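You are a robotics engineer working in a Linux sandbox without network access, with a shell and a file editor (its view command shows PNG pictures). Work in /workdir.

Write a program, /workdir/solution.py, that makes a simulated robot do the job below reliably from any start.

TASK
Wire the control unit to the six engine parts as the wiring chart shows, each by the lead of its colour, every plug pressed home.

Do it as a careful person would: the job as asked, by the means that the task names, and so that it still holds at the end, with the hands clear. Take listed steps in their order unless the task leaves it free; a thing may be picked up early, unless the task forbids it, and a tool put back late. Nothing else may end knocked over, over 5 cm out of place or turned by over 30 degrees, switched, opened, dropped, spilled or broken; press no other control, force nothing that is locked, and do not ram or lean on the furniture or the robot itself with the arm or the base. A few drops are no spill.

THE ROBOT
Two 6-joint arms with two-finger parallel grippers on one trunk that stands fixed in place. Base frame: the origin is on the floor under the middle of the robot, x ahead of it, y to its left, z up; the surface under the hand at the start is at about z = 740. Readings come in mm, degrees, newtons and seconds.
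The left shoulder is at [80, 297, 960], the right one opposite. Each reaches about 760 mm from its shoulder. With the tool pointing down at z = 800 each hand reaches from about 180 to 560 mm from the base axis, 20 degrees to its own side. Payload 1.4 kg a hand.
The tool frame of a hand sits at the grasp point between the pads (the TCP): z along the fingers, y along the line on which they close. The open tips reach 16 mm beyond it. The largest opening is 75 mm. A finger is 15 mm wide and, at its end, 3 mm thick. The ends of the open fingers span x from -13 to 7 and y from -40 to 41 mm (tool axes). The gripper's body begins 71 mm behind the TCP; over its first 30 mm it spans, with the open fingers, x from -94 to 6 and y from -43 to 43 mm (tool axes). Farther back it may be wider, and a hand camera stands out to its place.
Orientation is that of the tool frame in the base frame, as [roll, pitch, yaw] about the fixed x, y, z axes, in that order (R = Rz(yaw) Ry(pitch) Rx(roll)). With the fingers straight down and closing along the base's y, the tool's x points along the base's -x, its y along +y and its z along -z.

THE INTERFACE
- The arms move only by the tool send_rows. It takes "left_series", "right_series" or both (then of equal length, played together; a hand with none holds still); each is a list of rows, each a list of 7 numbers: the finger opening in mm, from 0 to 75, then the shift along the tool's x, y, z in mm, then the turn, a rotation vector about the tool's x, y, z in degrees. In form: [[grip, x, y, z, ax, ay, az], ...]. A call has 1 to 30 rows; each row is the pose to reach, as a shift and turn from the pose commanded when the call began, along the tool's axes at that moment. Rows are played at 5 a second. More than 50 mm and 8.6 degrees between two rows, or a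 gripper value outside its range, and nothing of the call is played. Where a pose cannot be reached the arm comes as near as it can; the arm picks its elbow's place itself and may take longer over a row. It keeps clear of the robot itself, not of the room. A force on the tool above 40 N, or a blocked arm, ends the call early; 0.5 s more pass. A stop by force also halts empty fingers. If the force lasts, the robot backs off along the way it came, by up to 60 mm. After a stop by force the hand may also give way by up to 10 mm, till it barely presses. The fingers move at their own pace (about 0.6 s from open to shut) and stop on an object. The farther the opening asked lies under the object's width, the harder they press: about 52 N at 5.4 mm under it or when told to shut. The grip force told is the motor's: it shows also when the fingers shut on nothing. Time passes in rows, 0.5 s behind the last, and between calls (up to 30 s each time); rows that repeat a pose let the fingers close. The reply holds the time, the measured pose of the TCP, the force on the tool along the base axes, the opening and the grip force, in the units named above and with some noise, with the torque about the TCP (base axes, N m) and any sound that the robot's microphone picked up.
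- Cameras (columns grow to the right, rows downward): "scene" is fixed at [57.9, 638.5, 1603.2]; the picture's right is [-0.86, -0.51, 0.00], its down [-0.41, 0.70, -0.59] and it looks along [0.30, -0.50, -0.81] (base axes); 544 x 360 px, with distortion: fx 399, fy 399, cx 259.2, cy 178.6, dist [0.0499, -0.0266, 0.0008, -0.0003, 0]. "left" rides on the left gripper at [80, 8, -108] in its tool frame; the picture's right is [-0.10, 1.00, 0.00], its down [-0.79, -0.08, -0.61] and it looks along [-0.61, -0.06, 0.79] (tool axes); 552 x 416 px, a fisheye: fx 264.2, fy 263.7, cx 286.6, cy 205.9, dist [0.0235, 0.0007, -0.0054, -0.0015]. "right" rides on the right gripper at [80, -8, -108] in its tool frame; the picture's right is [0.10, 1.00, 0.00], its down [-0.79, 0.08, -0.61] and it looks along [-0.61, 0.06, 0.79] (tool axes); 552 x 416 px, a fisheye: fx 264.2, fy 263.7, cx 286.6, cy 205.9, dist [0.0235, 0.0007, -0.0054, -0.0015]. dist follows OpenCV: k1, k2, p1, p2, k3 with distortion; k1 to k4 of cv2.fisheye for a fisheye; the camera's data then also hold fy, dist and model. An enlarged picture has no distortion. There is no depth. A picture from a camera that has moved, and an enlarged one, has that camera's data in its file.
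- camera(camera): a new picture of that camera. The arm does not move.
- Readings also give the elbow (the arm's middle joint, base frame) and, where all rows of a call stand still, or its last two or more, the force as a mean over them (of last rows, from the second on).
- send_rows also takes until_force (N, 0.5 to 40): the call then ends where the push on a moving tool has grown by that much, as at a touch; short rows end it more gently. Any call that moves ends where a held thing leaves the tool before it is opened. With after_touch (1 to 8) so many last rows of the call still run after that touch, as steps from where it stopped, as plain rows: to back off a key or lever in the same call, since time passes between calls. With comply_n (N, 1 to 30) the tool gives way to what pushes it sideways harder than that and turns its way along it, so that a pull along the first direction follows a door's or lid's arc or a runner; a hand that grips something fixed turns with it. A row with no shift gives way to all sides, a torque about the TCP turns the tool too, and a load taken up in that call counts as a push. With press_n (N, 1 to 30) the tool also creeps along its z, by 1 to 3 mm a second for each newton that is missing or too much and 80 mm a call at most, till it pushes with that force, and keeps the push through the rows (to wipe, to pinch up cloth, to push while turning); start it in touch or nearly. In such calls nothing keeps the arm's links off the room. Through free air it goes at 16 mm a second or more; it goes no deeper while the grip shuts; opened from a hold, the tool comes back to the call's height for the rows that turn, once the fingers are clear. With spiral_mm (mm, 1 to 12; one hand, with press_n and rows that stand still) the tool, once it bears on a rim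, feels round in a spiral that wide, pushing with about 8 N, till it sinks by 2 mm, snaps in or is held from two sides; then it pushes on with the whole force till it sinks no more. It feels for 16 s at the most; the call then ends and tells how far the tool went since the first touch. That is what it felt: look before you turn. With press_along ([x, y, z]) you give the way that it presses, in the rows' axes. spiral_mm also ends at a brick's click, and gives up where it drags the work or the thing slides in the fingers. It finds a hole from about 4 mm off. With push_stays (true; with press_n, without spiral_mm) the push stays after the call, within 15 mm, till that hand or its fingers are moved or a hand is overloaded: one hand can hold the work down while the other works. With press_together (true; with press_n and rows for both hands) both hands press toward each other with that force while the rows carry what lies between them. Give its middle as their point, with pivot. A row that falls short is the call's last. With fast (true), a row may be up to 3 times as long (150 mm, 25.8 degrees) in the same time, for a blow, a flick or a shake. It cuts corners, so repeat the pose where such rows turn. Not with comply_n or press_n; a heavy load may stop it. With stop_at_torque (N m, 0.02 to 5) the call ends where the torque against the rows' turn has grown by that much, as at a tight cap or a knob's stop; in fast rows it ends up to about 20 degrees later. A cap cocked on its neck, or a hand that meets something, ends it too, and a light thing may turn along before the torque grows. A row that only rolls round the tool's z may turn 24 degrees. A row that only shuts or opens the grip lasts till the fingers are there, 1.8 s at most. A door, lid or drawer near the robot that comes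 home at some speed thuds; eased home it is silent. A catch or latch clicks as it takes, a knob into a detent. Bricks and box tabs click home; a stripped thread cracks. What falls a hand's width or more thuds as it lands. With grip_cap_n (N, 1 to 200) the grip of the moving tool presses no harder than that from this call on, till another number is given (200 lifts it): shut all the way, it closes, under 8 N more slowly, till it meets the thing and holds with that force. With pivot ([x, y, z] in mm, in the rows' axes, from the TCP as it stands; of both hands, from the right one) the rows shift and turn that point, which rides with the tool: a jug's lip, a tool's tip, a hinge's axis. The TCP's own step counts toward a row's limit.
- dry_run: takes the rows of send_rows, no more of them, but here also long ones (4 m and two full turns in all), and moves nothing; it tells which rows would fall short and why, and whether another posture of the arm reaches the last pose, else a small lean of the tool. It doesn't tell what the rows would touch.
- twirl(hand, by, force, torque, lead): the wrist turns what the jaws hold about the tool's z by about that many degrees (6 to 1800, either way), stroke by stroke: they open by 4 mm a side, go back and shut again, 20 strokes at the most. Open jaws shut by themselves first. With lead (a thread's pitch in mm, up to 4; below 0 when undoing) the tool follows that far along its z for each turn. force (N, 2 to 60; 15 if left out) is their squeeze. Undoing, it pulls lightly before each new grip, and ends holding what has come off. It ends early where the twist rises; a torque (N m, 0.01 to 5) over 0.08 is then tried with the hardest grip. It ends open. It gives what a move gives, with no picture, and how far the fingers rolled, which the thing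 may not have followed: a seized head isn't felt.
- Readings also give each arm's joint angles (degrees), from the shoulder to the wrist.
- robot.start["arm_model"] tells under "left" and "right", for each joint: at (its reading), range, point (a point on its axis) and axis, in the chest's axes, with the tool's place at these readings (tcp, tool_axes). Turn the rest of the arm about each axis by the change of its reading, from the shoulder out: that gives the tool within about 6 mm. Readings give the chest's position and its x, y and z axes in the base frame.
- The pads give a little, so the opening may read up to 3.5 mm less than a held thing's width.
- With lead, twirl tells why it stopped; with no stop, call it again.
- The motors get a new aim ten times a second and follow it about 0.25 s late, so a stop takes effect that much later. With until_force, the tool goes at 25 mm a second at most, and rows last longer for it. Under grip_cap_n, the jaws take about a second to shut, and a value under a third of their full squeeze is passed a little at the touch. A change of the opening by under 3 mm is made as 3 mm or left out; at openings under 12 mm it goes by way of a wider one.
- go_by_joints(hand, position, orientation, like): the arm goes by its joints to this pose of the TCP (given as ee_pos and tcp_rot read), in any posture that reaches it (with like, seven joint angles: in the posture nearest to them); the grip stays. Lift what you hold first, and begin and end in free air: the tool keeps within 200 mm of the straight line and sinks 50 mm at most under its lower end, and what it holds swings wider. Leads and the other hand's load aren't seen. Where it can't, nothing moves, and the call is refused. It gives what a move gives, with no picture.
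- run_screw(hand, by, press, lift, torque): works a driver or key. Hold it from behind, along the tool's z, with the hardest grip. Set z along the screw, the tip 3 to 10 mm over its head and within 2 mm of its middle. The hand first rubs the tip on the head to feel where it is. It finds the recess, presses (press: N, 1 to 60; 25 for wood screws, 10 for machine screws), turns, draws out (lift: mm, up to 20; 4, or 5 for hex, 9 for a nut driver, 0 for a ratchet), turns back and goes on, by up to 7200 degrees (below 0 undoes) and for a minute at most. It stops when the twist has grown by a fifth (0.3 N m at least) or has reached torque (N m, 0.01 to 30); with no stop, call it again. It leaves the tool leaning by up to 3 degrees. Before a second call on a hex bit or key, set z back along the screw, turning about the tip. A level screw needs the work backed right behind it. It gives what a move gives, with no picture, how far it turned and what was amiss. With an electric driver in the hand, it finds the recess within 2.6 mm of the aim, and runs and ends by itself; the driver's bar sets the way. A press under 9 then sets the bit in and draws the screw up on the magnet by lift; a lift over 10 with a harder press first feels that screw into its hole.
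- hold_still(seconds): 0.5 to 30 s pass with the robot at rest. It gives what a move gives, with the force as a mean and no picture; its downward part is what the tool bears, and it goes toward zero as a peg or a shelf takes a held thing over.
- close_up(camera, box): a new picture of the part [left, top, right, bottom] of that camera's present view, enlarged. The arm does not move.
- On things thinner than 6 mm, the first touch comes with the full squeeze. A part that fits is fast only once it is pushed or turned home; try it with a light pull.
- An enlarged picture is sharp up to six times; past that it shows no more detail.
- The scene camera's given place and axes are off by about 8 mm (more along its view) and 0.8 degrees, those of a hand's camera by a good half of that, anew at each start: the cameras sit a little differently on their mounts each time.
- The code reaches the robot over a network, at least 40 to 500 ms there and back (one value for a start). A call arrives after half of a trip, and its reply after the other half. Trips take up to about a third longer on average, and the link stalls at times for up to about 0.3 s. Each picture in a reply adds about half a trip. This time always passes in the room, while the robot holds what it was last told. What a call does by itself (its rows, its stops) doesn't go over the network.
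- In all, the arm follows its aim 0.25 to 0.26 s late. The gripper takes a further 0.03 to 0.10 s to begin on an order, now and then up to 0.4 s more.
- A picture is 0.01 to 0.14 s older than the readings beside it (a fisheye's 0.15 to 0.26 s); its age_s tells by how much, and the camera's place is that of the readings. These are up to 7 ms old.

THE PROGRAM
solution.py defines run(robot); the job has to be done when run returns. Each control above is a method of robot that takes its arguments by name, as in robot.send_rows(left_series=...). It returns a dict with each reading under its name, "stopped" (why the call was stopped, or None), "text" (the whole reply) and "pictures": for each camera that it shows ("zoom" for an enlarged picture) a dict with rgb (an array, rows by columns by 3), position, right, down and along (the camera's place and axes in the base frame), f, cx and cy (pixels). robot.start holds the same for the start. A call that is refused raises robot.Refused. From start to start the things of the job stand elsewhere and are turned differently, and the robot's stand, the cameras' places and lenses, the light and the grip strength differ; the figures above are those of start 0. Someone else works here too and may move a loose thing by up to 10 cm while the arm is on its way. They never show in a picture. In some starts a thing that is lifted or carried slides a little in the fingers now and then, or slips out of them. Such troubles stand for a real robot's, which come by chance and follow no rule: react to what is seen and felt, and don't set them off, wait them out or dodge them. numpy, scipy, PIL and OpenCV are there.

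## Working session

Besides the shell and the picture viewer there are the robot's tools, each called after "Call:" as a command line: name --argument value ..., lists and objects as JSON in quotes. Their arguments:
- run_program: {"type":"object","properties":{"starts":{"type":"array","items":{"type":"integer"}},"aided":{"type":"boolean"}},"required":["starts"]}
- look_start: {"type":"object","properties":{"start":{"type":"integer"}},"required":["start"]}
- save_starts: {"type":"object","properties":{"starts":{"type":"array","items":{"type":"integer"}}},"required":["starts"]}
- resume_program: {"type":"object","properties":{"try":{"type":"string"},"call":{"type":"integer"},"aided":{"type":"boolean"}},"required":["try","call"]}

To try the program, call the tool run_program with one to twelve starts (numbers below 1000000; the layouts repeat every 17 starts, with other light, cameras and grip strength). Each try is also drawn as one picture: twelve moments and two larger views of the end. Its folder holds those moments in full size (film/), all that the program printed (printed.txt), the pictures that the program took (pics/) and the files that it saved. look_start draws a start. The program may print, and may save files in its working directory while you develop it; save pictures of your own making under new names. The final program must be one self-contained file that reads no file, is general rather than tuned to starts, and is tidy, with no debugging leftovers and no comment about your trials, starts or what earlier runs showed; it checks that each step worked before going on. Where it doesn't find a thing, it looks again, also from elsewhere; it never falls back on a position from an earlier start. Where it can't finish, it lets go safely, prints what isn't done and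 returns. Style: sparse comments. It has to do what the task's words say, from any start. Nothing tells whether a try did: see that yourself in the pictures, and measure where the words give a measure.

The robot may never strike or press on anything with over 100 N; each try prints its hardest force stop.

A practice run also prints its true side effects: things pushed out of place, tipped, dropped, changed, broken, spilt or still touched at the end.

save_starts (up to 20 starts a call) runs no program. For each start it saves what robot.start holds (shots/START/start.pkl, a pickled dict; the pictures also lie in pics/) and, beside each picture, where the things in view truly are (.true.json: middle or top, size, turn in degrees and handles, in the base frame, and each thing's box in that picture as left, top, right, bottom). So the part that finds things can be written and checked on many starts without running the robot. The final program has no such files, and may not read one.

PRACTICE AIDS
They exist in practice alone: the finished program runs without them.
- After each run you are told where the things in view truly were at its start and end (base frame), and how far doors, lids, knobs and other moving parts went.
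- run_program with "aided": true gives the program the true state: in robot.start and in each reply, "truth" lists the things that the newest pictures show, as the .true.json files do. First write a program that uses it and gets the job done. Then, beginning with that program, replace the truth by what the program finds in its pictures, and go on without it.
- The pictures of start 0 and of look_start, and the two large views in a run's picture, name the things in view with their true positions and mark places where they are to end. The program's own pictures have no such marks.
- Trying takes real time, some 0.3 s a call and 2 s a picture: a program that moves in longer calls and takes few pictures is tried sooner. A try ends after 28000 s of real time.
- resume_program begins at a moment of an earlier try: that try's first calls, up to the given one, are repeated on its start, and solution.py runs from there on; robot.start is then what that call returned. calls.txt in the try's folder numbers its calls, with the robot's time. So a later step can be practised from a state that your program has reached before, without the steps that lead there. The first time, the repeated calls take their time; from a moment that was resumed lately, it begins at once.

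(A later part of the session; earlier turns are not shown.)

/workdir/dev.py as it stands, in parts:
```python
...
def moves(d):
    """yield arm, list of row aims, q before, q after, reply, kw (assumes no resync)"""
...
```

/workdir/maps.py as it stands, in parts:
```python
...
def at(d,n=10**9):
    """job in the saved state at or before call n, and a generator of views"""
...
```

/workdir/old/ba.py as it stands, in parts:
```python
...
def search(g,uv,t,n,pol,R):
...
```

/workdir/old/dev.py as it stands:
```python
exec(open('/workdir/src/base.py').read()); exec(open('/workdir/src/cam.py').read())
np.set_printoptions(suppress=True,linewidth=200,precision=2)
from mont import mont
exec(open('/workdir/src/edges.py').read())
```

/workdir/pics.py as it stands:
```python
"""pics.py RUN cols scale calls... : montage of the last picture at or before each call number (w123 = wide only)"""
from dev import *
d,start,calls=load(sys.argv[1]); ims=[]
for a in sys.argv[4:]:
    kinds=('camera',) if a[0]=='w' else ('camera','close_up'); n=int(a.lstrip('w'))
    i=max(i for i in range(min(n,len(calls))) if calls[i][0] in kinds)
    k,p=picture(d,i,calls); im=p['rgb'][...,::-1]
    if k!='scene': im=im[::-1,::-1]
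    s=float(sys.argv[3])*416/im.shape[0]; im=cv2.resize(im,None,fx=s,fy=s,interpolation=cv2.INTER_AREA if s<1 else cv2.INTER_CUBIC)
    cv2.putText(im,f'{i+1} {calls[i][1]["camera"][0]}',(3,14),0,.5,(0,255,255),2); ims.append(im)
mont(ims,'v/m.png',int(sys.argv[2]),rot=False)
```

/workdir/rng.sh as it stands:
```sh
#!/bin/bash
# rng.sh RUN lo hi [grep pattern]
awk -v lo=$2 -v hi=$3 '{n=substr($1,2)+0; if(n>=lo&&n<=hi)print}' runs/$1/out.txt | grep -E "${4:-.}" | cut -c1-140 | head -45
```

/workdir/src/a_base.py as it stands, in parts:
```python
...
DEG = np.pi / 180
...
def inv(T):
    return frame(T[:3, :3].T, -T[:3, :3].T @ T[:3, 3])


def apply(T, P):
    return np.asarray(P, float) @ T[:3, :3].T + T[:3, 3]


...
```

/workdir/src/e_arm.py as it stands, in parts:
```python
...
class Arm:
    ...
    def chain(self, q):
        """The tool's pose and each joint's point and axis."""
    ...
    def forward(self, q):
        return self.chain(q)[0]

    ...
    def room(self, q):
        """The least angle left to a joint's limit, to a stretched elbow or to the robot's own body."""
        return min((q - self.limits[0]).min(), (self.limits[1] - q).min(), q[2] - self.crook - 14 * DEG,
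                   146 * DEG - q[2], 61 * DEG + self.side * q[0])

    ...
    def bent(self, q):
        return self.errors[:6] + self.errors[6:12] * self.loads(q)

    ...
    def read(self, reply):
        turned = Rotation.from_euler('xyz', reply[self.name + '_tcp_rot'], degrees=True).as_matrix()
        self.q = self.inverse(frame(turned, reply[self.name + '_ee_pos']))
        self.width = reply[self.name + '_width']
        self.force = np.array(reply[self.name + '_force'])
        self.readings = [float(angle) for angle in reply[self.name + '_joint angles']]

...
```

View /workdir/v/m.png

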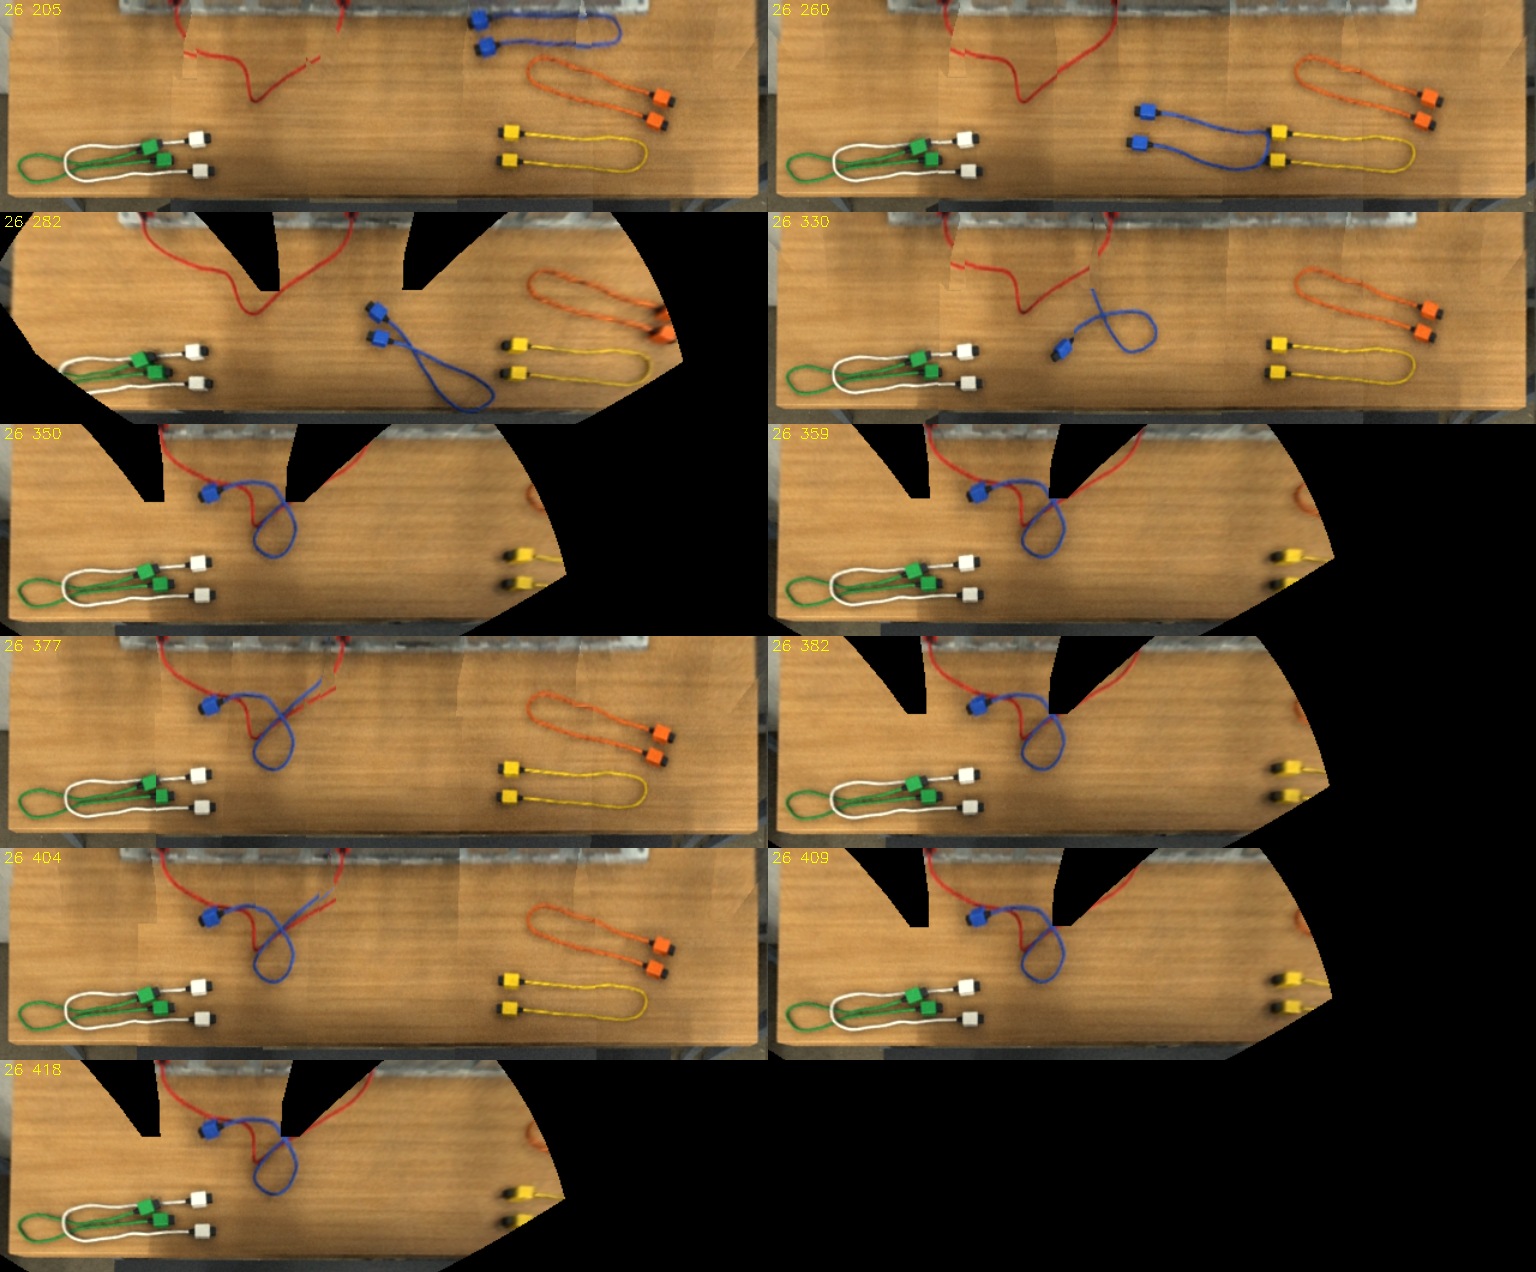

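```bash
cd /workdir && grep -m3 "forearm" runs/027_start26/out.txt | cut -c1-260; grep -h "stopped short" runs/027*/out.txt | cut -c1-170 | grep -v "out of reach" | grep -v forearm; python3 pics.py 027_start26 3 .9 352 354 363 w381 w408 w435; cat > t39.py <<'E'
from maps import *
job,gen,rb=at(sys.argv[1],int(sys.argv[2]))
for n in map(int,sys.argv[2:]):
    c=rb.calls[n-1]; h='left' if 'left_series' in c[1] else 'right'; a=job.arms[h=='right']; a.read(c[2]); T,P,_=a.chain(a.q+a.bent(a.q))
    print(n,h,a.q/DEG,a.force,c[2]['stopped']); print(apply(inv(job.room.bench),np.r_[P[2:5],[T[:3,3]]]), c[2]['text'][:400] if not c[2]['stopped'] else '')
E
python3 t39.py 027_start26 357 389 244; python3 t39.py 027_start21 407;  python3 t39.py 027_start22 449
```

```text
[357] TROUBLE the left arm stopped short: stopped in row 8 (left hand): the arm was blocked (forearm on something outside); the commanded pose is now the measured one
[389] TROUBLE the left arm stopped short: stopped in row 7 (left hand): the arm was blocked (forearm on something outside); the commanded pose is now the measured one
[416] TROUBLE the left arm stopped short: stopped in row 8 (left hand): the arm was blocked (forearm on something outside); the commanded pose is now the measured one
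[686] press stop the right arm stopped short: stopped in row 10 (right hand): the arm was blocked; the commanded pose is now the measured one
[86] TROUBLE the left arm stopped short: stopped in row 5 (left hand): the held thing left the tool; the commanded pose is now the measured one
[749] TROUBLE the right arm stopped short: stopped in row 3 (right hand): the force on the tool passed its limit at 40 N (the readings are from after the stop); the comma
[668] press stop the right arm stopped short: stopped in row 10 (right hand): the arm was blocked; the commanded pose is now the measured one
[1739] press stop the left arm stopped short: stopped in row 10 (left hand): the arm was blocked; the commanded pose is now the measured one
[804] TROUBLE the right arm stopped short: stopped in row 1 (right hand): the force on the tool passed its limit at 40 N (the readings are from after the stop); the comma
357 left [ 14.66  44.68  88.48  75.59   6.78 -66.65] [-0.2  0.  -0.1] stopped in row 8 (left hand): the arm was blocked (forearm on something outside); the commanded pose is now the measured one
[[-227.72  315.61  359.26]
 [ -17.12  371.66  232.25]
 [ -53.54  361.97  168.54]
 [-132.18  276.     41.92]] 
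389 left [ 17.12  46.28  87.73  77.36  14.31 -64.72] [-0.1 -0.6  0.3] stopped in row 7 (left hand): the arm was blocked (forearm on something outside); the commanded pose is now the measured one
[[-225.31  325.7   353.97]
 [ -19.13  390.2   223.76]
 [ -57.83  378.09  161.84]
 [-128.38  269.63   48.41]] 
244 right [ 45.18  10.7  135.06  33.76  -8.6  -71.45] [0.5 0.5 1.6] None
[[-377.11 -288.02  432.28]
 [-246.36 -155.89  261.84]
 [-243.67 -153.18  187.93]
 [-237.83 -166.81   16.59]] time_s: 493.6
left_ee_pos: [283.0, 446.2, 1005.8]
left_tcp_rot: [178.9, 13.9, -151.4]
left_force: [1.9, 0.8, 0.1]
left_ft_torque: [-0.01, 0.06, 0.02]
left_width: 75.1
left_gripper_force: 0.0
left_joint angles: [-32.5, -4.2, 0.0, 101.9, 68.3, 90.1, -3.8]
left_elbow: [60.9, 300.0, 1223.0]
right_ee_pos: [244.0, -138.0, 805.9]
right_tcp_rot: [177.7, 8.3, -63.5]
right_force: [0.5, 0.5, 1.6]
right_ft_to
407 right [-15.76  18.56 142.73  16.49  -0.63   1.74] [ 0.1 -0.6  2.7] None
[[-375.63 -416.06  422.67]
 [-247.93 -452.85  208.19]
 [-246.25 -453.34  134.21]
 [-284.69 -442.13  -33.09]] time_s: 782.0
left_ee_pos: [295.1, 443.3, 1005.1]
left_tcp_rot: [-177.8, 13.6, -154.5]
left_force: [1.3, 1.0, 1.3]
left_ft_torque: [0.02, 0.01, 0.04]
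left_width: 75.0
left_gripper_force: 0.1
left_joint angles: [-32.6, -1.7, 0.0, 99.7, 68.8, 86.1, -6.9]
left_elbow: [70.2, 305.9, 1224.0]
right_ee_pos: [258.1, -352.6, 755.5]
right_tcp_rot: [179.3, 2.2, 162.5]
right_force: [0.1, -0.6, 2.7]
right_ft_to
449 left [ 32.21  14.52 140.03  12.22   1.45  24.67] [0.1 0.2 1.1] None
[[-351.63  314.66  427.57]
 [-220.9   398.65  228.84]
 [-211.44  404.72  155.69]
 [-227.18  402.02  -15.57]] time_s: 872.1
left_ee_pos: [274.1, 451.5, 776.4]
left_tcp_rot: [175.7, 12.6, -173.1]
left_force: [0.1, 0.2, 1.1]
left_ft_torque: [-0.04, 0.04, 0.01]
left_width: 21.6
left_gripper_force: 0.0
left_joint angles: [-32.2, 14.6, 0.0, 140.0, 12.2, 88.5, -24.7]
left_elbow: [132.9, 346.1, 1215.0]
left hand out of reach, approached as far as the arm can: row 4 (row 4: the arm would meet the robot's body; sh
```

View /workdir/v/m.png

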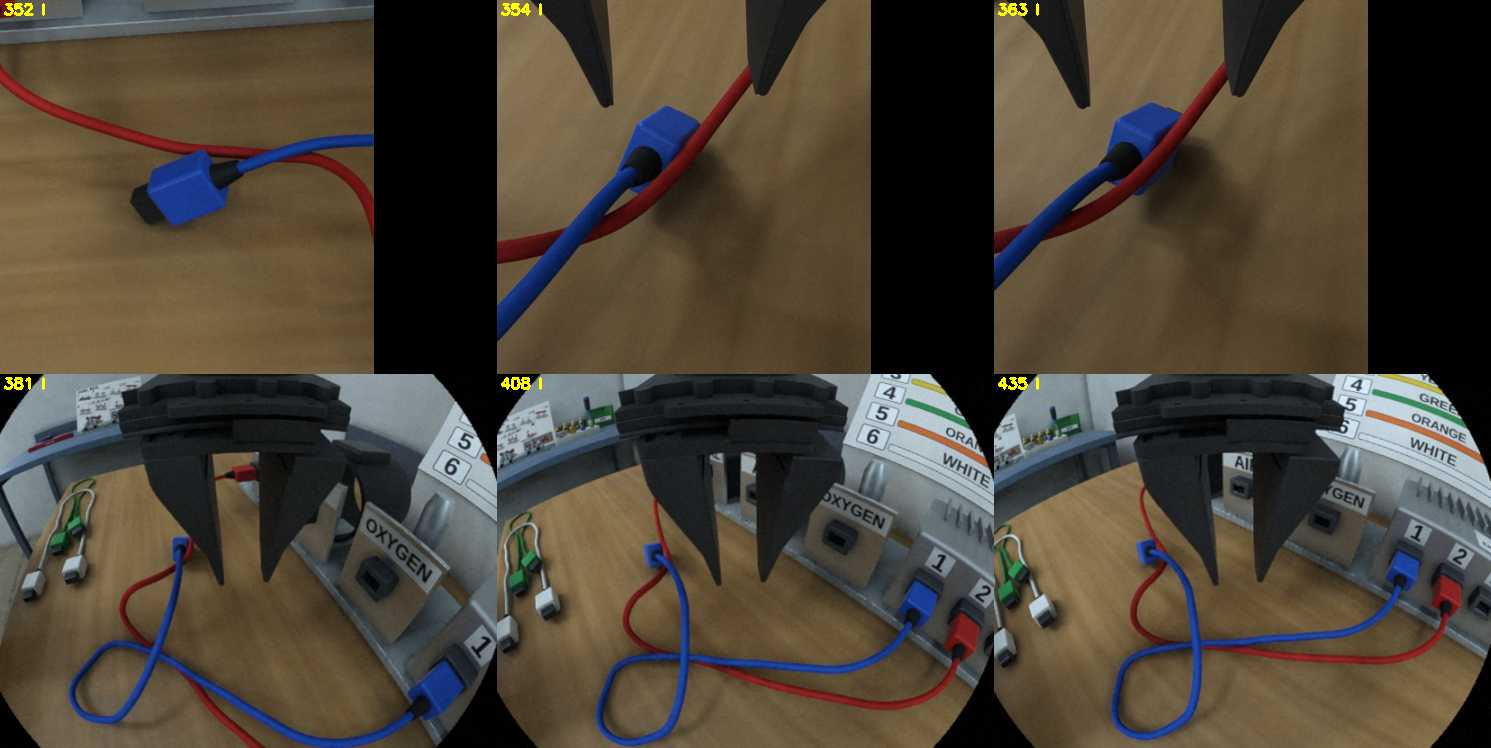

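```bash
cd /workdir && cat > t40.py <<'E'
from dev import *
import re
for d in sorted(glob.glob('runs/02[37]_*')):
    d=d[5:]
    for i,a,aims,q0,q1,r,kw in moves(d):
        if 'out of reach' in r['text']:
            t=r['text']; t=t[t.index('out of reach')+48:].split('\n')[0]; k=int(re.search(r'row (\d+)',t).group(1)); T=a.forward(aims[k])
            print(d,i+1,a.name,np.round(aims[k]/DEG),T[:3,3].round(),'cam',apply(T,(108,0,-120)).round(),len(aims)-1,t[:150])
E
python3 t40.py; ./rng.sh 027_start30 26 130 "PLAN|lag|pinch|HEARD|TROUBLE";  ./rng.sh 027_start30 590 1130 "PLAN|lag|pinch|HEARD|TROUBLE|lay"
```

```text
027_start21 407 right [-16.  20. 143.  15.  -0.   2.] [ 256. -352.  749.] cam [ 149. -318.  865.] 3 row 2 (row 2: the arm would meet the robot's body; short by 4.0 mm and 0.0 degrees)
027_start22 449 left [ 32.  16. 140.  11.   1.  25.] [273. 452. 768.] cam [144. 428. 863.] 4 row 4 (row 4: the arm would meet the robot's body; short by 5.0 mm and 0.0 degrees)
027_start24 629 left [ 55.  18. 141.  13.  -4. -17.] [201. 495. 761.] cam [164. 375. 862.] 3 row 1 (row 1: the arm would meet the robot's body; short by 4.0 mm and 0.0 degrees)
027_start24 705 left [ -51.   26.  126.   32.  -10. -106.] [238.  58. 765.] cam [166. -47. 864.] 3 row 1 (row 1: the arm would meet the robot's body; short by 3.0 mm and 0.0 degrees)
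027_start26 244 right [ 45.  12. 136.  32.  -9. -72.] [ 240. -139.  796.] cam [ 302. -247.  899.] 25 row 24 (row 24: the arm would meet the robot's body; short by 6.0 mm and 0.0 degrees)
027_start29 366 left [ 31.  25. 135.  19.   2.  26.] [259. 437. 750.] cam [146. 429. 865.] 3 row 2 (row 2: the arm would meet the robot's body; short by 4.0 mm and 0.0 degrees)
[37] PLAN park white left [-23.94 391.08] ([-265.  520.] -30.0 225.0 1.0 3.14)
[45] pinch 1.3 [ 1.4   0.42 -1.04]
[54] TROUBLE the white lead slipped out of the fingers
[67] PLAN park orange left [-174.91  191.36] ([-235.  145.] -90.0 270.0 2.25 5.63)
[75] pinch 2.9 [0.19 0.14 0.57]
[97] PLAN stage red red left [ -29.06 -211.91] ([-115.  145.] 90.0 230.0 1.28 2.47)
[105] pinch 0.8 [ 1.16 -0.67  0.55]
[107] TROUBLE the red lead slipped out of the fingers
[114] PLAN red [-83.55   5.46] 80.03 left (31 False 0) PEDAL 4.31
[608] HEARD snap
[613] PLAN orange [-108.87 -322.37] 33.03 left (31 False -10) 5 5.38
[623] TROUBLE the fingers do not get down beside the orange plug
[640] PLAN stage orange orange right [-177.17 -333.39] ([-205. -245.] 40.0 90.0 0.0 2.69)
[648] pinch 2.6 [1.42 1.96 2.55]
[652] lag 20.08 [-4.  -7.  -4.4]
[653] TROUBLE the orange lead is caught
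[675] PLAN orange [ -45.47 -350.09] -17.09 left (38 False 0) 5 8.26
[681] TROUBLE no room for the hand at the orange plug
[712] PLAN stage orange orange right [ -96.64 -285.37] ([-205. -260.] 40.0 95.0 0.25 2.9)
[720] pinch 2.9 [ 1.14 -0.2   1.76]
[745] PLAN stage orange orange left [-185.63 -253.57] ([-205. -245.] 40.0 90.0 0.0 2.92)
[752] pinch 2.1 [ 1.13 -0.38  3.09]
[775] PLAN stage orange orange left [-180.15 -262.35] ([-205. -245.] 40.0 90.0 0.0 2.73)
[783] pinch 2.3 [-0.26 -0.16  3.13]
[794] PLAN orange [-141.64 -187.07] 95.59 right (31 False 0) None 12.0
[805] lay [-85. -75.] [42.05  0.   -0.  ] 19.0
[837] PLAN orange [ -25.63 -221.99] 51.34 left (38 False -20) 5 6.32
[843] TROUBLE the orange plug has moved
[867] PLAN orange [ -25.7  -221.37] 51.59 left (31 False -10) 5 7.93
[904] HEARD snap
[917] TROUBLE no way to move the white lead
[933] TROUBLE no way to move the white lead
[949] TROUBLE no way to move the white lead
[965] TROUBLE no way to move the white lead
[981] TROUBLE no way to move the white lead
[997] TROUBLE no way to move the white lead
[1002] PLAN white [-15.84 444.82] -114.12 left (31 True 0) None 21.76
[1018] lay [-130.  435.] [-45.69   0.   -34.  ] 13.0
[1035] PLAN white [-124.03  423.46] -83.81 left (31 True 0) None 15.0
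[1045] lay [-175.  315.] [-44.47   0.     0.  ] 19.0
[1071] PLAN white [-174.67  311.15] -74.74 left (12 False 0) 6 9.59
[1104] HEARD snap
[1110] PLAN white [-105.54  219.69] 57.63 left (31 False 0) COIL 3.29
[1123] lag 29.0 [-5.7  7.4 -2.1]
[1124] TROUBLE the white lead is caught
[1125] lay [ -85. -255.] [-21.87   0.     0.  ] 19.0
[1127] HEARD pop
[1128] HEARD pop
[1128] lag 20.84 [-5.7  7.6 -0.2]
```

```bash
cd /workdir && python3 maps.py 027_start30 26 135 027_start30 560 790 027_start30 900 920 027_start30 1085 1110
```

```text
(no output)
```

View /workdir/v/m.png

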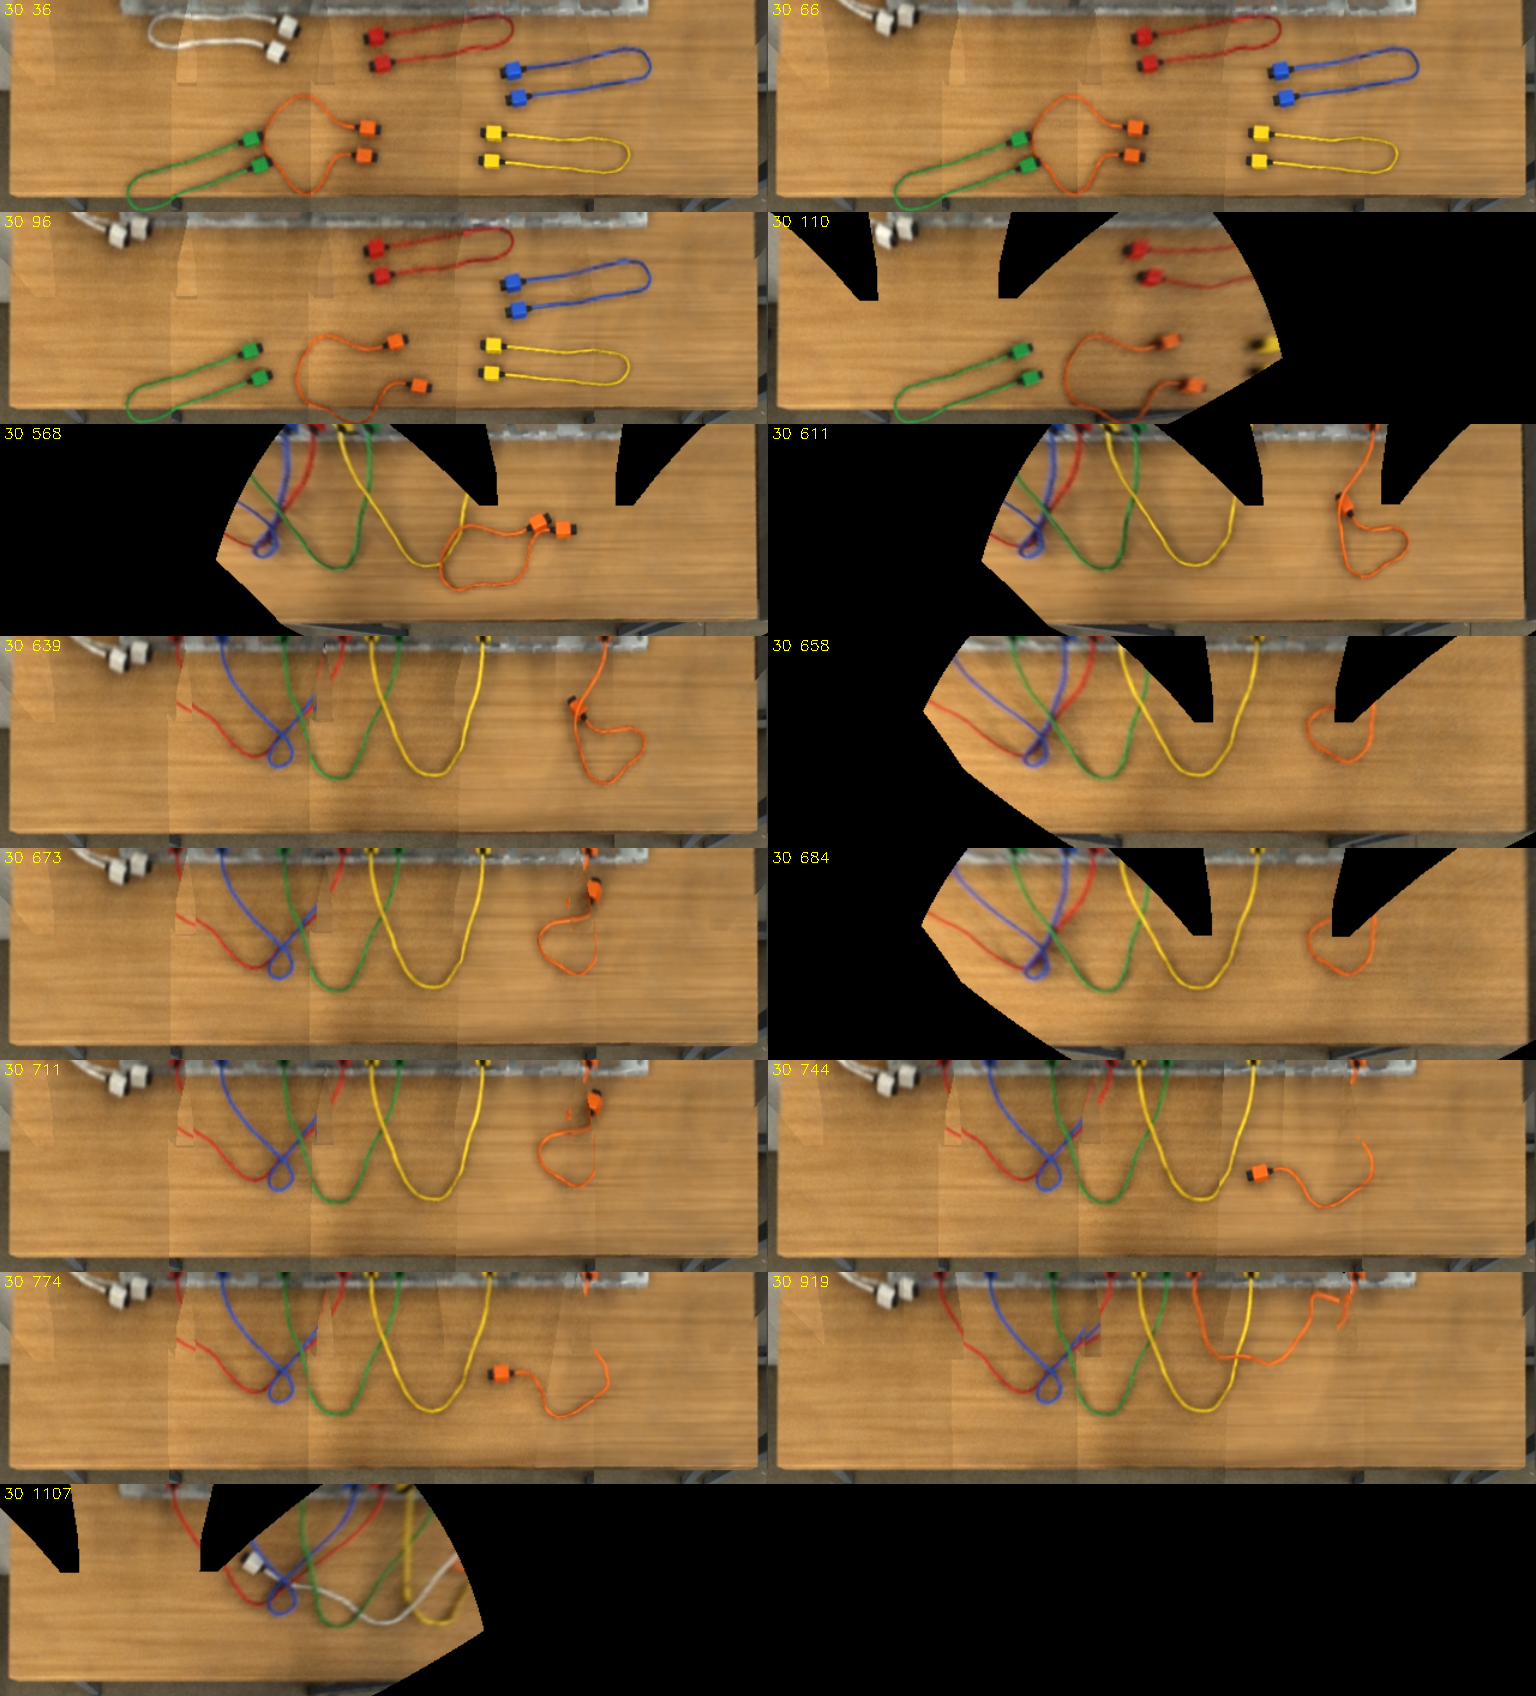

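```bash
cd /workdir; ls; wc -l src/*; cat build.sh; cat src/a_base* src/b_view*
```

```text
__pycache__
ba.pkl
build.sh
colours.pkl
dev.py
exp
flat.pkl
ins.py
key.sh
last.sh
maps.py
mkstates.py
mont.py
old
pics
pics.py
resume.txt
rng.sh
runs
shots
solution.py
src
start0
summ.py
t1.py
t10.py
t11.py
t12.py
t13.py
t14.py
t15.py
t16.py
t17.py
t18.py
t19.py
t2.py
t20.py
t21.py
t22.py
t23.py
t24.py
t25.py
t26.py
t27.py
t28.py
t29.py
t3.py
t30.py
t31.py
t32.py
t33.py
t34.py
t35.py
t36.py
t37.py
t38.py
t39.py
t4.py
t40.py
t5.py
t6.py
t7.py
t8.py
t9.py
v
x1.py
x2.py
x3.py
   141 src/a_base.py
   215 src/b_view.py
   100 src/c_bench.py
   141 src/d_plug.py
   259 src/e_arm.py
   102 src/f_room.py
   113 src/g_map.py
    63 src/h_find.py
   147 src/i_plan.py
   186 src/j_lay.py
   515 src/k_job.py
    84 src/z_dev.py
  2066 total
#!/bin/bash
# usage: build.sh [extra file]  -> dev build
cd /workdir; cat src/[a-y]_*.py $1 src/z_dev.py > solution.py; python3 -m py_compile solution.py && wc -l solution.py
"""Wires the control unit to the six engine parts, one plug at a time.

Lengths are in mm and angles in radians. The bench frame has its origin in the
middle of the row of socket mouths, x into the sockets and z up. A plug's frame
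has its origin in the middle of its body, x along its nose and y across its width.
"""
from collections import Counter
from contextlib import suppress
from itertools import islice

import cv2
import numpy as np
from scipy.ndimage import gaussian_filter1d
from scipy.spatial import ConvexHull
from scipy.spatial.transform import Rotation

DEG = np.pi / 180
TABLE = 740.
SOCKET_HEIGHT = 47.
SOCKETS = {'PEDAL': 362., 'AIR': 266., 'OXYGEN': 176., '1': 100., '2': 60., '3': 20., '4': -20.,
           '5': -60., '6': -100., 'CRANK': -176., 'COIL': -258., 'THROTTLE': -362.}
CHART = {'blue': ('1', 'AIR'), 'red': ('2', 'PEDAL'), 'yellow': ('3', 'CRANK'),
         'green': ('4', 'OXYGEN'), 'orange': ('5', 'THROTTLE'), 'white': ('6', 'COIL')}
COLOURS = {name: colour for colour, names in CHART.items() for name in names}
BODY = np.array([12., 10., 7.])
NOSE_TIP = 22.
WOOD = np.array([170., 125., 72.])
X, Y, Z = np.eye(3)


class Trouble(Exception):
    """A step did not work; the caller looks again and retries."""


# ---------------------------------------------------------------- geometry

def norm(v, **kw):
    return np.linalg.norm(v, axis=-1, **kw)


def unit(v):
    return v / np.maximum(norm(v, keepdims=True), 1e-12)


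def ramp(v, zero, one):
    return np.clip((v - zero) / (one - zero), 0, 1)


def wrap(angle):
    return (angle + np.pi) % (2 * np.pi) - np.pi


def turn(v):
    return cv2.Rodrigues(np.asarray(v, float))[0]


def about(axis, angle):
    c, s = np.cos(angle), np.sin(angle)
    return np.array((((1, 0, 0), (0, c, -s), (0, s, c)), ((c, 0, s), (0, 1, 0), (-s, 0, c)), ((c, -s, 0), (s, c, 0), (0, 0, 1)))[axis])


def turn_of(R):
    return Rotation.from_matrix(R).as_rotvec()


def frame(R=None, p=(0, 0, 0)):
    T = np.eye(4)
    T[:3, 3] = p
    if R is not None:
        T[:3, :3] = R
    return T


def inv(T):
    return frame(T[:3, :3].T, -T[:3, :3].T @ T[:3, 3])


def apply(T, P):
    return np.asarray(P, float) @ T[:3, :3].T + T[:3, 3]


def shifted(T, d):
    return frame(T[:3, :3], T[:3, 3] + d)


def nudged(T, x):
    return T @ frame(turn(x[3:]), x[:3])


def difference(A, B):
    """The shift and turn, in A's axes, that lead from A to B."""
    D = inv(A) @ B
    return np.r_[D[:3, 3], turn_of(D[:3, :3])]


def heading_of(T):
    return np.arctan2(T[1, 0], T[0, 0])


def tool_axes(heading, tilt):
    """Fingers down, then swung forward by tilt; the camera trails behind."""
    return turn(Z * heading) @ turn(-Y * tilt) @ np.diag([-1., 1, -1])


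def corners(lo, hi):
    return np.array([(x, y, z) for x in (lo[0], hi[0]) for y in (lo[1], hi[1]) for z in (lo[2], hi[2])], float)


def planes_of(points):
    return np.unique(ConvexHull(points).equations.round(6), axis=0)


def hidden(P, eye, planes, margin=0.):
    """Which points a convex solid hides from the eye."""
    start = planes[:, :3] @ eye + planes[:, 3] - margin
    rate = (P - eye) @ planes[:, :3].T
    t = -start / np.where(np.abs(rate) < 1e-9, 1e-9, rate)
    enter = np.where(rate < 0, t, 0).max(-1).clip(0)
    return enter < np.where(rate >= 0, t, 1).min(-1).clip(None, 1)


def box_distance(P, lo, hi):
    d = np.maximum(np.subtract(lo, P), np.subtract(P, hi))
    return norm(np.maximum(d, 0)) + np.minimum(d.max(-1), 0)


# Cuts through a finger: tool z, the x of its sloping edge, its thickness.
FINGER = [(16, -4.3, 3), (-3, -22, 6.2), (-20, -38, 10.5), (-45, -66, 20), (-62, -94, 26)]
CAMERA_BODY = ((62, -26, -140), (108, 26, -94))
HAND_BODY = ((-96, -47, -250), (7, 47, -60))


def gripper_solids(width):
    solids = [corners(*HAND_BODY)]
    for side in (1, -1):
        for pair in zip(FINGER, FINGER[1:]):
            solids.append(np.array([(x, side * (width / 2 + y), z)
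                                    for z, far, thick in pair for x in (7, far) for y in (0, thick)]))
    return solids


# ---------------------------------------------------------------- pictures

def sample(image, uv):
    flat = np.asarray(uv, np.float32).reshape(-1, 2)
    padded = np.concatenate([flat, np.zeros((-len(flat) % 1024, 2), np.float32)]).reshape(-1, 1024, 2)
    out = cv2.remap(image, padded, None, cv2.INTER_LINEAR, borderMode=cv2.BORDER_REPLICATE)
    return out.reshape((-1,) + image.shape[2:])[:len(flat)].reshape(np.shape(uv)[:-1] + image.shape[2:])


# Where each hue begins, is sure from and to, and ends, in degrees.
HUES = {'red': (-35, -20, 8, 13), 'orange': (8, 13, 23, 27), 'wood': (23, 27, 37, 41), 'yellow': (37, 41, 60, 70),
        'green': (70, 95, 160, 180), 'blue': (190, 205, 250, 270)}


def likeness(rgb, colour):
    """From 0 to 1, how well balanced pixels fit a colour."""
    hue, saturation, value = cv2.cvtColor(np.float32(rgb).reshape(1, -1, 3), cv2.COLOR_RGB2HSV).T.reshape(3, *rgb.shape[:-1])
    if colour == 'white':
        return ramp(saturation, .28, .18) * ramp(value, 100, 145)
    if colour == 'dark':
        return ramp(saturation * value / (value + 10), .42, .27) * ramp(value, 150, 105)
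    pale = .12 if colour == 'wood' else .35 if colour == 'yellow' else .22
    return np.interp((hue + 60) % 360 - 60, HUES[colour], (0, 1, 1, 0)) * ramp(saturation, pale, pale + .14) * ramp(value, 25, 50)


class View:
    """A hand camera's picture, with its lens and the state of the hand."""

    def __init__(self, picture, arm):
        self.f = np.array([picture['f'], picture.get('fy', picture['f'])], float)
        self.c = np.array([picture['cx'], picture['cy']], float)
        self.k = np.array(picture['dist']) if picture.get('model') == 'fisheye' else None
        self.size = np.array(picture['rgb'].shape[1::-1])
        u, _, vt = np.linalg.svd(np.array([picture['right'], picture['down'], picture['along']]).T)
        self.reported = frame(u @ vt, picture['position'])
        self.arm, self.q, self.width = arm, arm.q.copy(), arm.width
        self.rgb = picture['rgb'].astype(np.float32)
        if arm.gain is not None:
            self.rgb *= arm.gain.astype(np.float32)
            small = self.rgb[::4, ::4]
            wood = (likeness(small, 'wood') > .8) & (small[..., 0] > 50) & (small[..., 2] < .6 * small[..., 0])
            if wood.mean() > .06:
                self.rgb *= np.float32(np.clip(WOOD[0] / np.median(small[wood][:, 0]), .6, 1.6))
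        self.gripper = [planes_of(solid) for solid in gripper_solids(self.width)]

    @property
    def pose(self):
        return self.arm.true_pose(self.q) @ self.arm.mount

    def distort(self, t):
        u = t * t
        return 1 + u * (self.k[0] + u * (self.k[1] + u * (self.k[2] + u * self.k[3])))

    def project(self, P):
        if self.k is None:
            return P[..., :2] / np.maximum(P[..., 2:], 1e-3) * self.f + self.c
        t = np.minimum(np.arctan2(norm(P[..., :2], keepdims=True), P[..., 2:]), 1.4)
        return unit(P[..., :2]) * t * self.distort(t) * self.f + self.c

    def rays(self, uv):
        p = (np.asarray(uv, float) - self.c) / self.f
        if self.k is None:
            return unit(np.concatenate([p, np.ones_like(p[..., :1])], -1))
        r = t = np.minimum(norm(p, keepdims=True), 1.25)
        for _ in range(5):
            t = r / self.distort(t)
        return np.concatenate([unit(p) * np.sin(t), np.cos(t)], -1)

    def sees(self, P, margin=1.):
        """Which points (camera frame) lie in the picture and clear of the gripper."""
        uv = self.project(P)
        seen = (uv > 3).all(-1) & (uv < self.size - 4).all(-1) & (P[..., 2] > .52 * norm(P))
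        if margin is not None:
            mount = self.arm.mount
            in_tool = apply(mount, P)
            for planes in self.gripper:
                seen &= ~hidden(in_tool, mount[:3, 3], planes, margin)
        return seen


# Edge samples are rows of ten: point, direction, outward side and kind.
DARK_INSIDE, LIGHT_INSIDE, METAL_INSIDE, PLUG_BODY, PLUG_DARK = range(5)


def line(a, b, outward, count, kind):
    a, b = np.asarray(a, float), np.asarray(b, float)
    rows = np.empty((count, 10))
    rows[:, :3] = a + (np.arange(count)[:, None] + .5) / count * (b - a)
    rows[:, 3:] = (*unit(b - a), *outward, kind)
    return rows


def rectangle(x, y, z, width, height, counts, kind):
    w, h = width / 2, height / 2
    return np.vstack([line((x, y - w + .8, z + s * h), (x, y + w - .8, z + s * h), s * Z, counts[0], kind) for s in (1, -1)]
                     + [line((x, y + s * w, z - h + .8), (x, y + s * w, z + h - .8), s * Y, counts[1], kind) for s in (1, -1)])


def outline(middle, half, radius, eye, counts, kind):
    """The silhouette of a rounded box as seen from the eye."""
    rows, inner, axes = [np.empty((0, 10))], np.subtract(half, radius), np.eye(3)
    for a, b, c in ((0, 1, 2), (1, 2, 0), (2, 0, 1)):
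        for sb, sc in ((1, 1), (1, -1), (-1, 1), (-1, -1)):
            edge = middle + sb * inner[b] * axes[b] + sc * inner[c] * axes[c]
            v = eye - edge
            if counts[a] and (v[b] * sb > radius) != (v[c] * sc > radius):
                reach = np.arccos(min(radius / np.hypot(v[b], v[c]), 1))
                angles = np.arctan2(v[c], v[b]) + np.array([reach, -reach])
                angle = angles[np.argmax(np.cos(angles) * sb + np.sin(angles) * sc)]
                n, d = np.cos(angle) * axes[b] + np.sin(angle) * axes[c], (inner[a] - .3) * axes[a]
                rows.append(line(edge + radius * n - d, edge + radius * n + d, n, counts[a], kind))
    return np.vstack(rows)


def edge_profiles(view, T, edges, reach, colour):
    """Each edge's place in the picture, its normal, and the edge strength along that normal."""
    P, R = apply(T, edges[:, :3]), T[:3, :3]
    uv = view.project(P)
    along = unit(view.project(P + .2 * edges[:, 3:6] @ R.T) - uv)
    normal = along[:, ::-1] * [1, -1]
    normal *= np.sign(np.sum(normal * (view.project(P + .2 * edges[:, 6:9] @ R.T) - uv), 1, keepdims=True))
    steps = np.arange(-2 * reach - 6, 2 * reach + 7) / 2
    spread = np.array([-1., 0, 1])[:, None] * (1 if view.k is not None else 2)
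    rgb = sample(view.rgb, uv[:, None, None] + steps[:, None, None] * normal[:, None, None]
                 + spread * along[:, None, None]).mean(2)
    slope = 2 * gaussian_filter1d(np.log(rgb + 60), 1.5, axis=1, order=1)
    kind = edges[:, 9, None]
    if colour is None:
        strength = np.select([kind == DARK_INSIDE, kind == LIGHT_INSIDE],
                             [slope.mean(2), -slope[..., 2]], 2 * (slope[..., 0] - slope[..., 2]))
    else:
        inside = np.where(kind == PLUG_BODY, likeness(rgb, colour), likeness(rgb, 'dark'))
        strength = norm(slope) * np.roll(inside, 5, 1) * (1 - .8 * np.roll(inside, -5, 1))
    return uv, normal, steps[6:-6], strength[:, 6:-6]


def fit_edges(view, T, edges_for, spread, reaches, colour=None, prior=None):
    """Refines a pose (camera frame) against a model's edges.

    Returns the pose, the information on it and the share of edges that fit."""
    prior = T if prior is None else prior
    stiffness = np.diag(1 / np.square(spread))
    for reach in reaches:
        edges = edges_for(T)
        if len(edges) < 12:
            return T, np.zeros((6, 6)), 0.
        uv, normal, steps, strength = edge_profiles(view, T, edges, int(np.ceil(reach)) + 1, colour)
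        rows = np.arange(len(edges))
        peak = 1 + (np.minimum(strength, .12 + .1 * strength) * np.exp(-.7 * (steps / reach) ** 2))[:, 1:-1].argmax(1)
        for _ in range(3):
            peak = np.clip(peak + np.argmax([strength[rows, peak + s] for s in (-1, 0, 1)], 0) - 1, 1, len(steps) - 2)
        a, b, c = (strength[rows, peak + s] for s in (-1, 0, 1))
        found = uv + normal * (steps[peak] + .5 * np.clip(.5 * (a - c) / np.minimum(a - 2 * b + c, -1e-9), -1, 1))[:, None]
        trust = ramp(b, .008, .03)

        def misfit(pose):
            return np.sum((view.project(apply(pose, edges[:, :3])) - found) * normal, 1)

        scale = max(reach / 3, .5)
        for _ in range(4):
            r = misfit(T)
            J = np.array([(misfit(nudged(T, e)) - r) / 1e-4 for e in np.eye(6) * 1e-4]).T
            weight = trust / (1 + (r / scale) ** 2) ** 2 / (2 * scale) ** 2
            information = J.T @ (J * weight[:, None])
            T = nudged(T, np.linalg.solve(information + stiffness, stiffness @ difference(T, prior) - J.T @ (weight * r)))
    return T, information, float(np.mean((np.abs(misfit(T)) < 2 * scale) * trust))


def best_shift(view, T, edges, reach, colour=None, depths=(0,)):
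    """Moves a model across and along the line of sight so that the most edges fall on edges in the picture."""
    if len(edges) < 12:
        return T
    middle = apply(T, edges[:, :3]).mean(0)
    centre, scales = view.project(middle), -np.array(depths) / (norm(middle) + depths)
    growth = np.abs(scales).max() * norm(view.project(apply(T, edges[:, :3])) - centre).max()
    uv, normal, steps, strength = edge_profiles(view, T, edges, int(1.5 * reach + growth) + 2, colour)
    strength = gaussian_filter1d(np.clip(strength, 0, .08), 1 + reach / 8, axis=1)
    grid = np.stack(np.meshgrid(*2 * [np.linspace(-reach, reach, 33)]), -1).reshape(-1, 2)
    offsets = grid @ normal.T + scales[:, None, None] * np.sum((uv - centre) * normal, 1)
    score = strength[np.arange(len(edges)), np.rint(2 * (offsets - steps[0])).astype(int)].sum(-1)
    depth, shift = np.unravel_index((score * (1 - .1 * (norm(grid) / reach) ** 2)).argmax(), score.shape)
    a, b = view.rays([centre, centre + grid[shift]])
    return frame(turn(np.cross(a, b))) @ shifted(T, a * depths[depth])


def finger_edges(width, eye):
    rows = []
    for s in (1, -1):
        y = s * width / 2
        rows += [line((7, y + s * 2.97, 15), (7, y + s * 6.02, -2), s * Y, 10, DARK_INSIDE),
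                 line((7, y + s * 6.42, -5), (7, y + s * 9.52, -18), s * Y, 6, DARK_INSIDE),
                 line((7, y + s * .5, 16), (7, y + s * 2, 16), Z, 6, DARK_INSIDE)]
        if s * eye[1] < width / 2 - 4:
            rows += [line((-5.25, y + s * .05, 15), (-24.7, y + s * .53, -6), -s * Y, 10, DARK_INSIDE),
                     line((5.5, y, 16), (-2.7, y, 16), -s * Y + .1 * Z, 4, DARK_INSIDE)]
    return np.vstack(rows)


def fit_fingers(view):
    """Where the camera sits in the tool frame, from a picture of the fingertips."""
    start = inv(view.arm.mount)

    def edges_for(T):
        edges = finger_edges(view.width, inv(T)[:3, 3])
        return edges[view.sees(apply(T, edges[:, :3]), None)]

    fits = []
    for depth in (0, -5, 5, -10, 10):
        T = shifted(start, Z * depth)
        T = shifted(start, best_shift(view, T, edges_for(T), 70)[:3, 3] - start[:3, 3])
        fits.append(fit_edges(view, T, edges_for, [8] * 3 + [.002] * 3, (12, 8, 5, 3, 2), prior=start))
    T, _, share = max(fits, key=lambda fit: fit[2])
    return inv(T)[:3, 3], share
```

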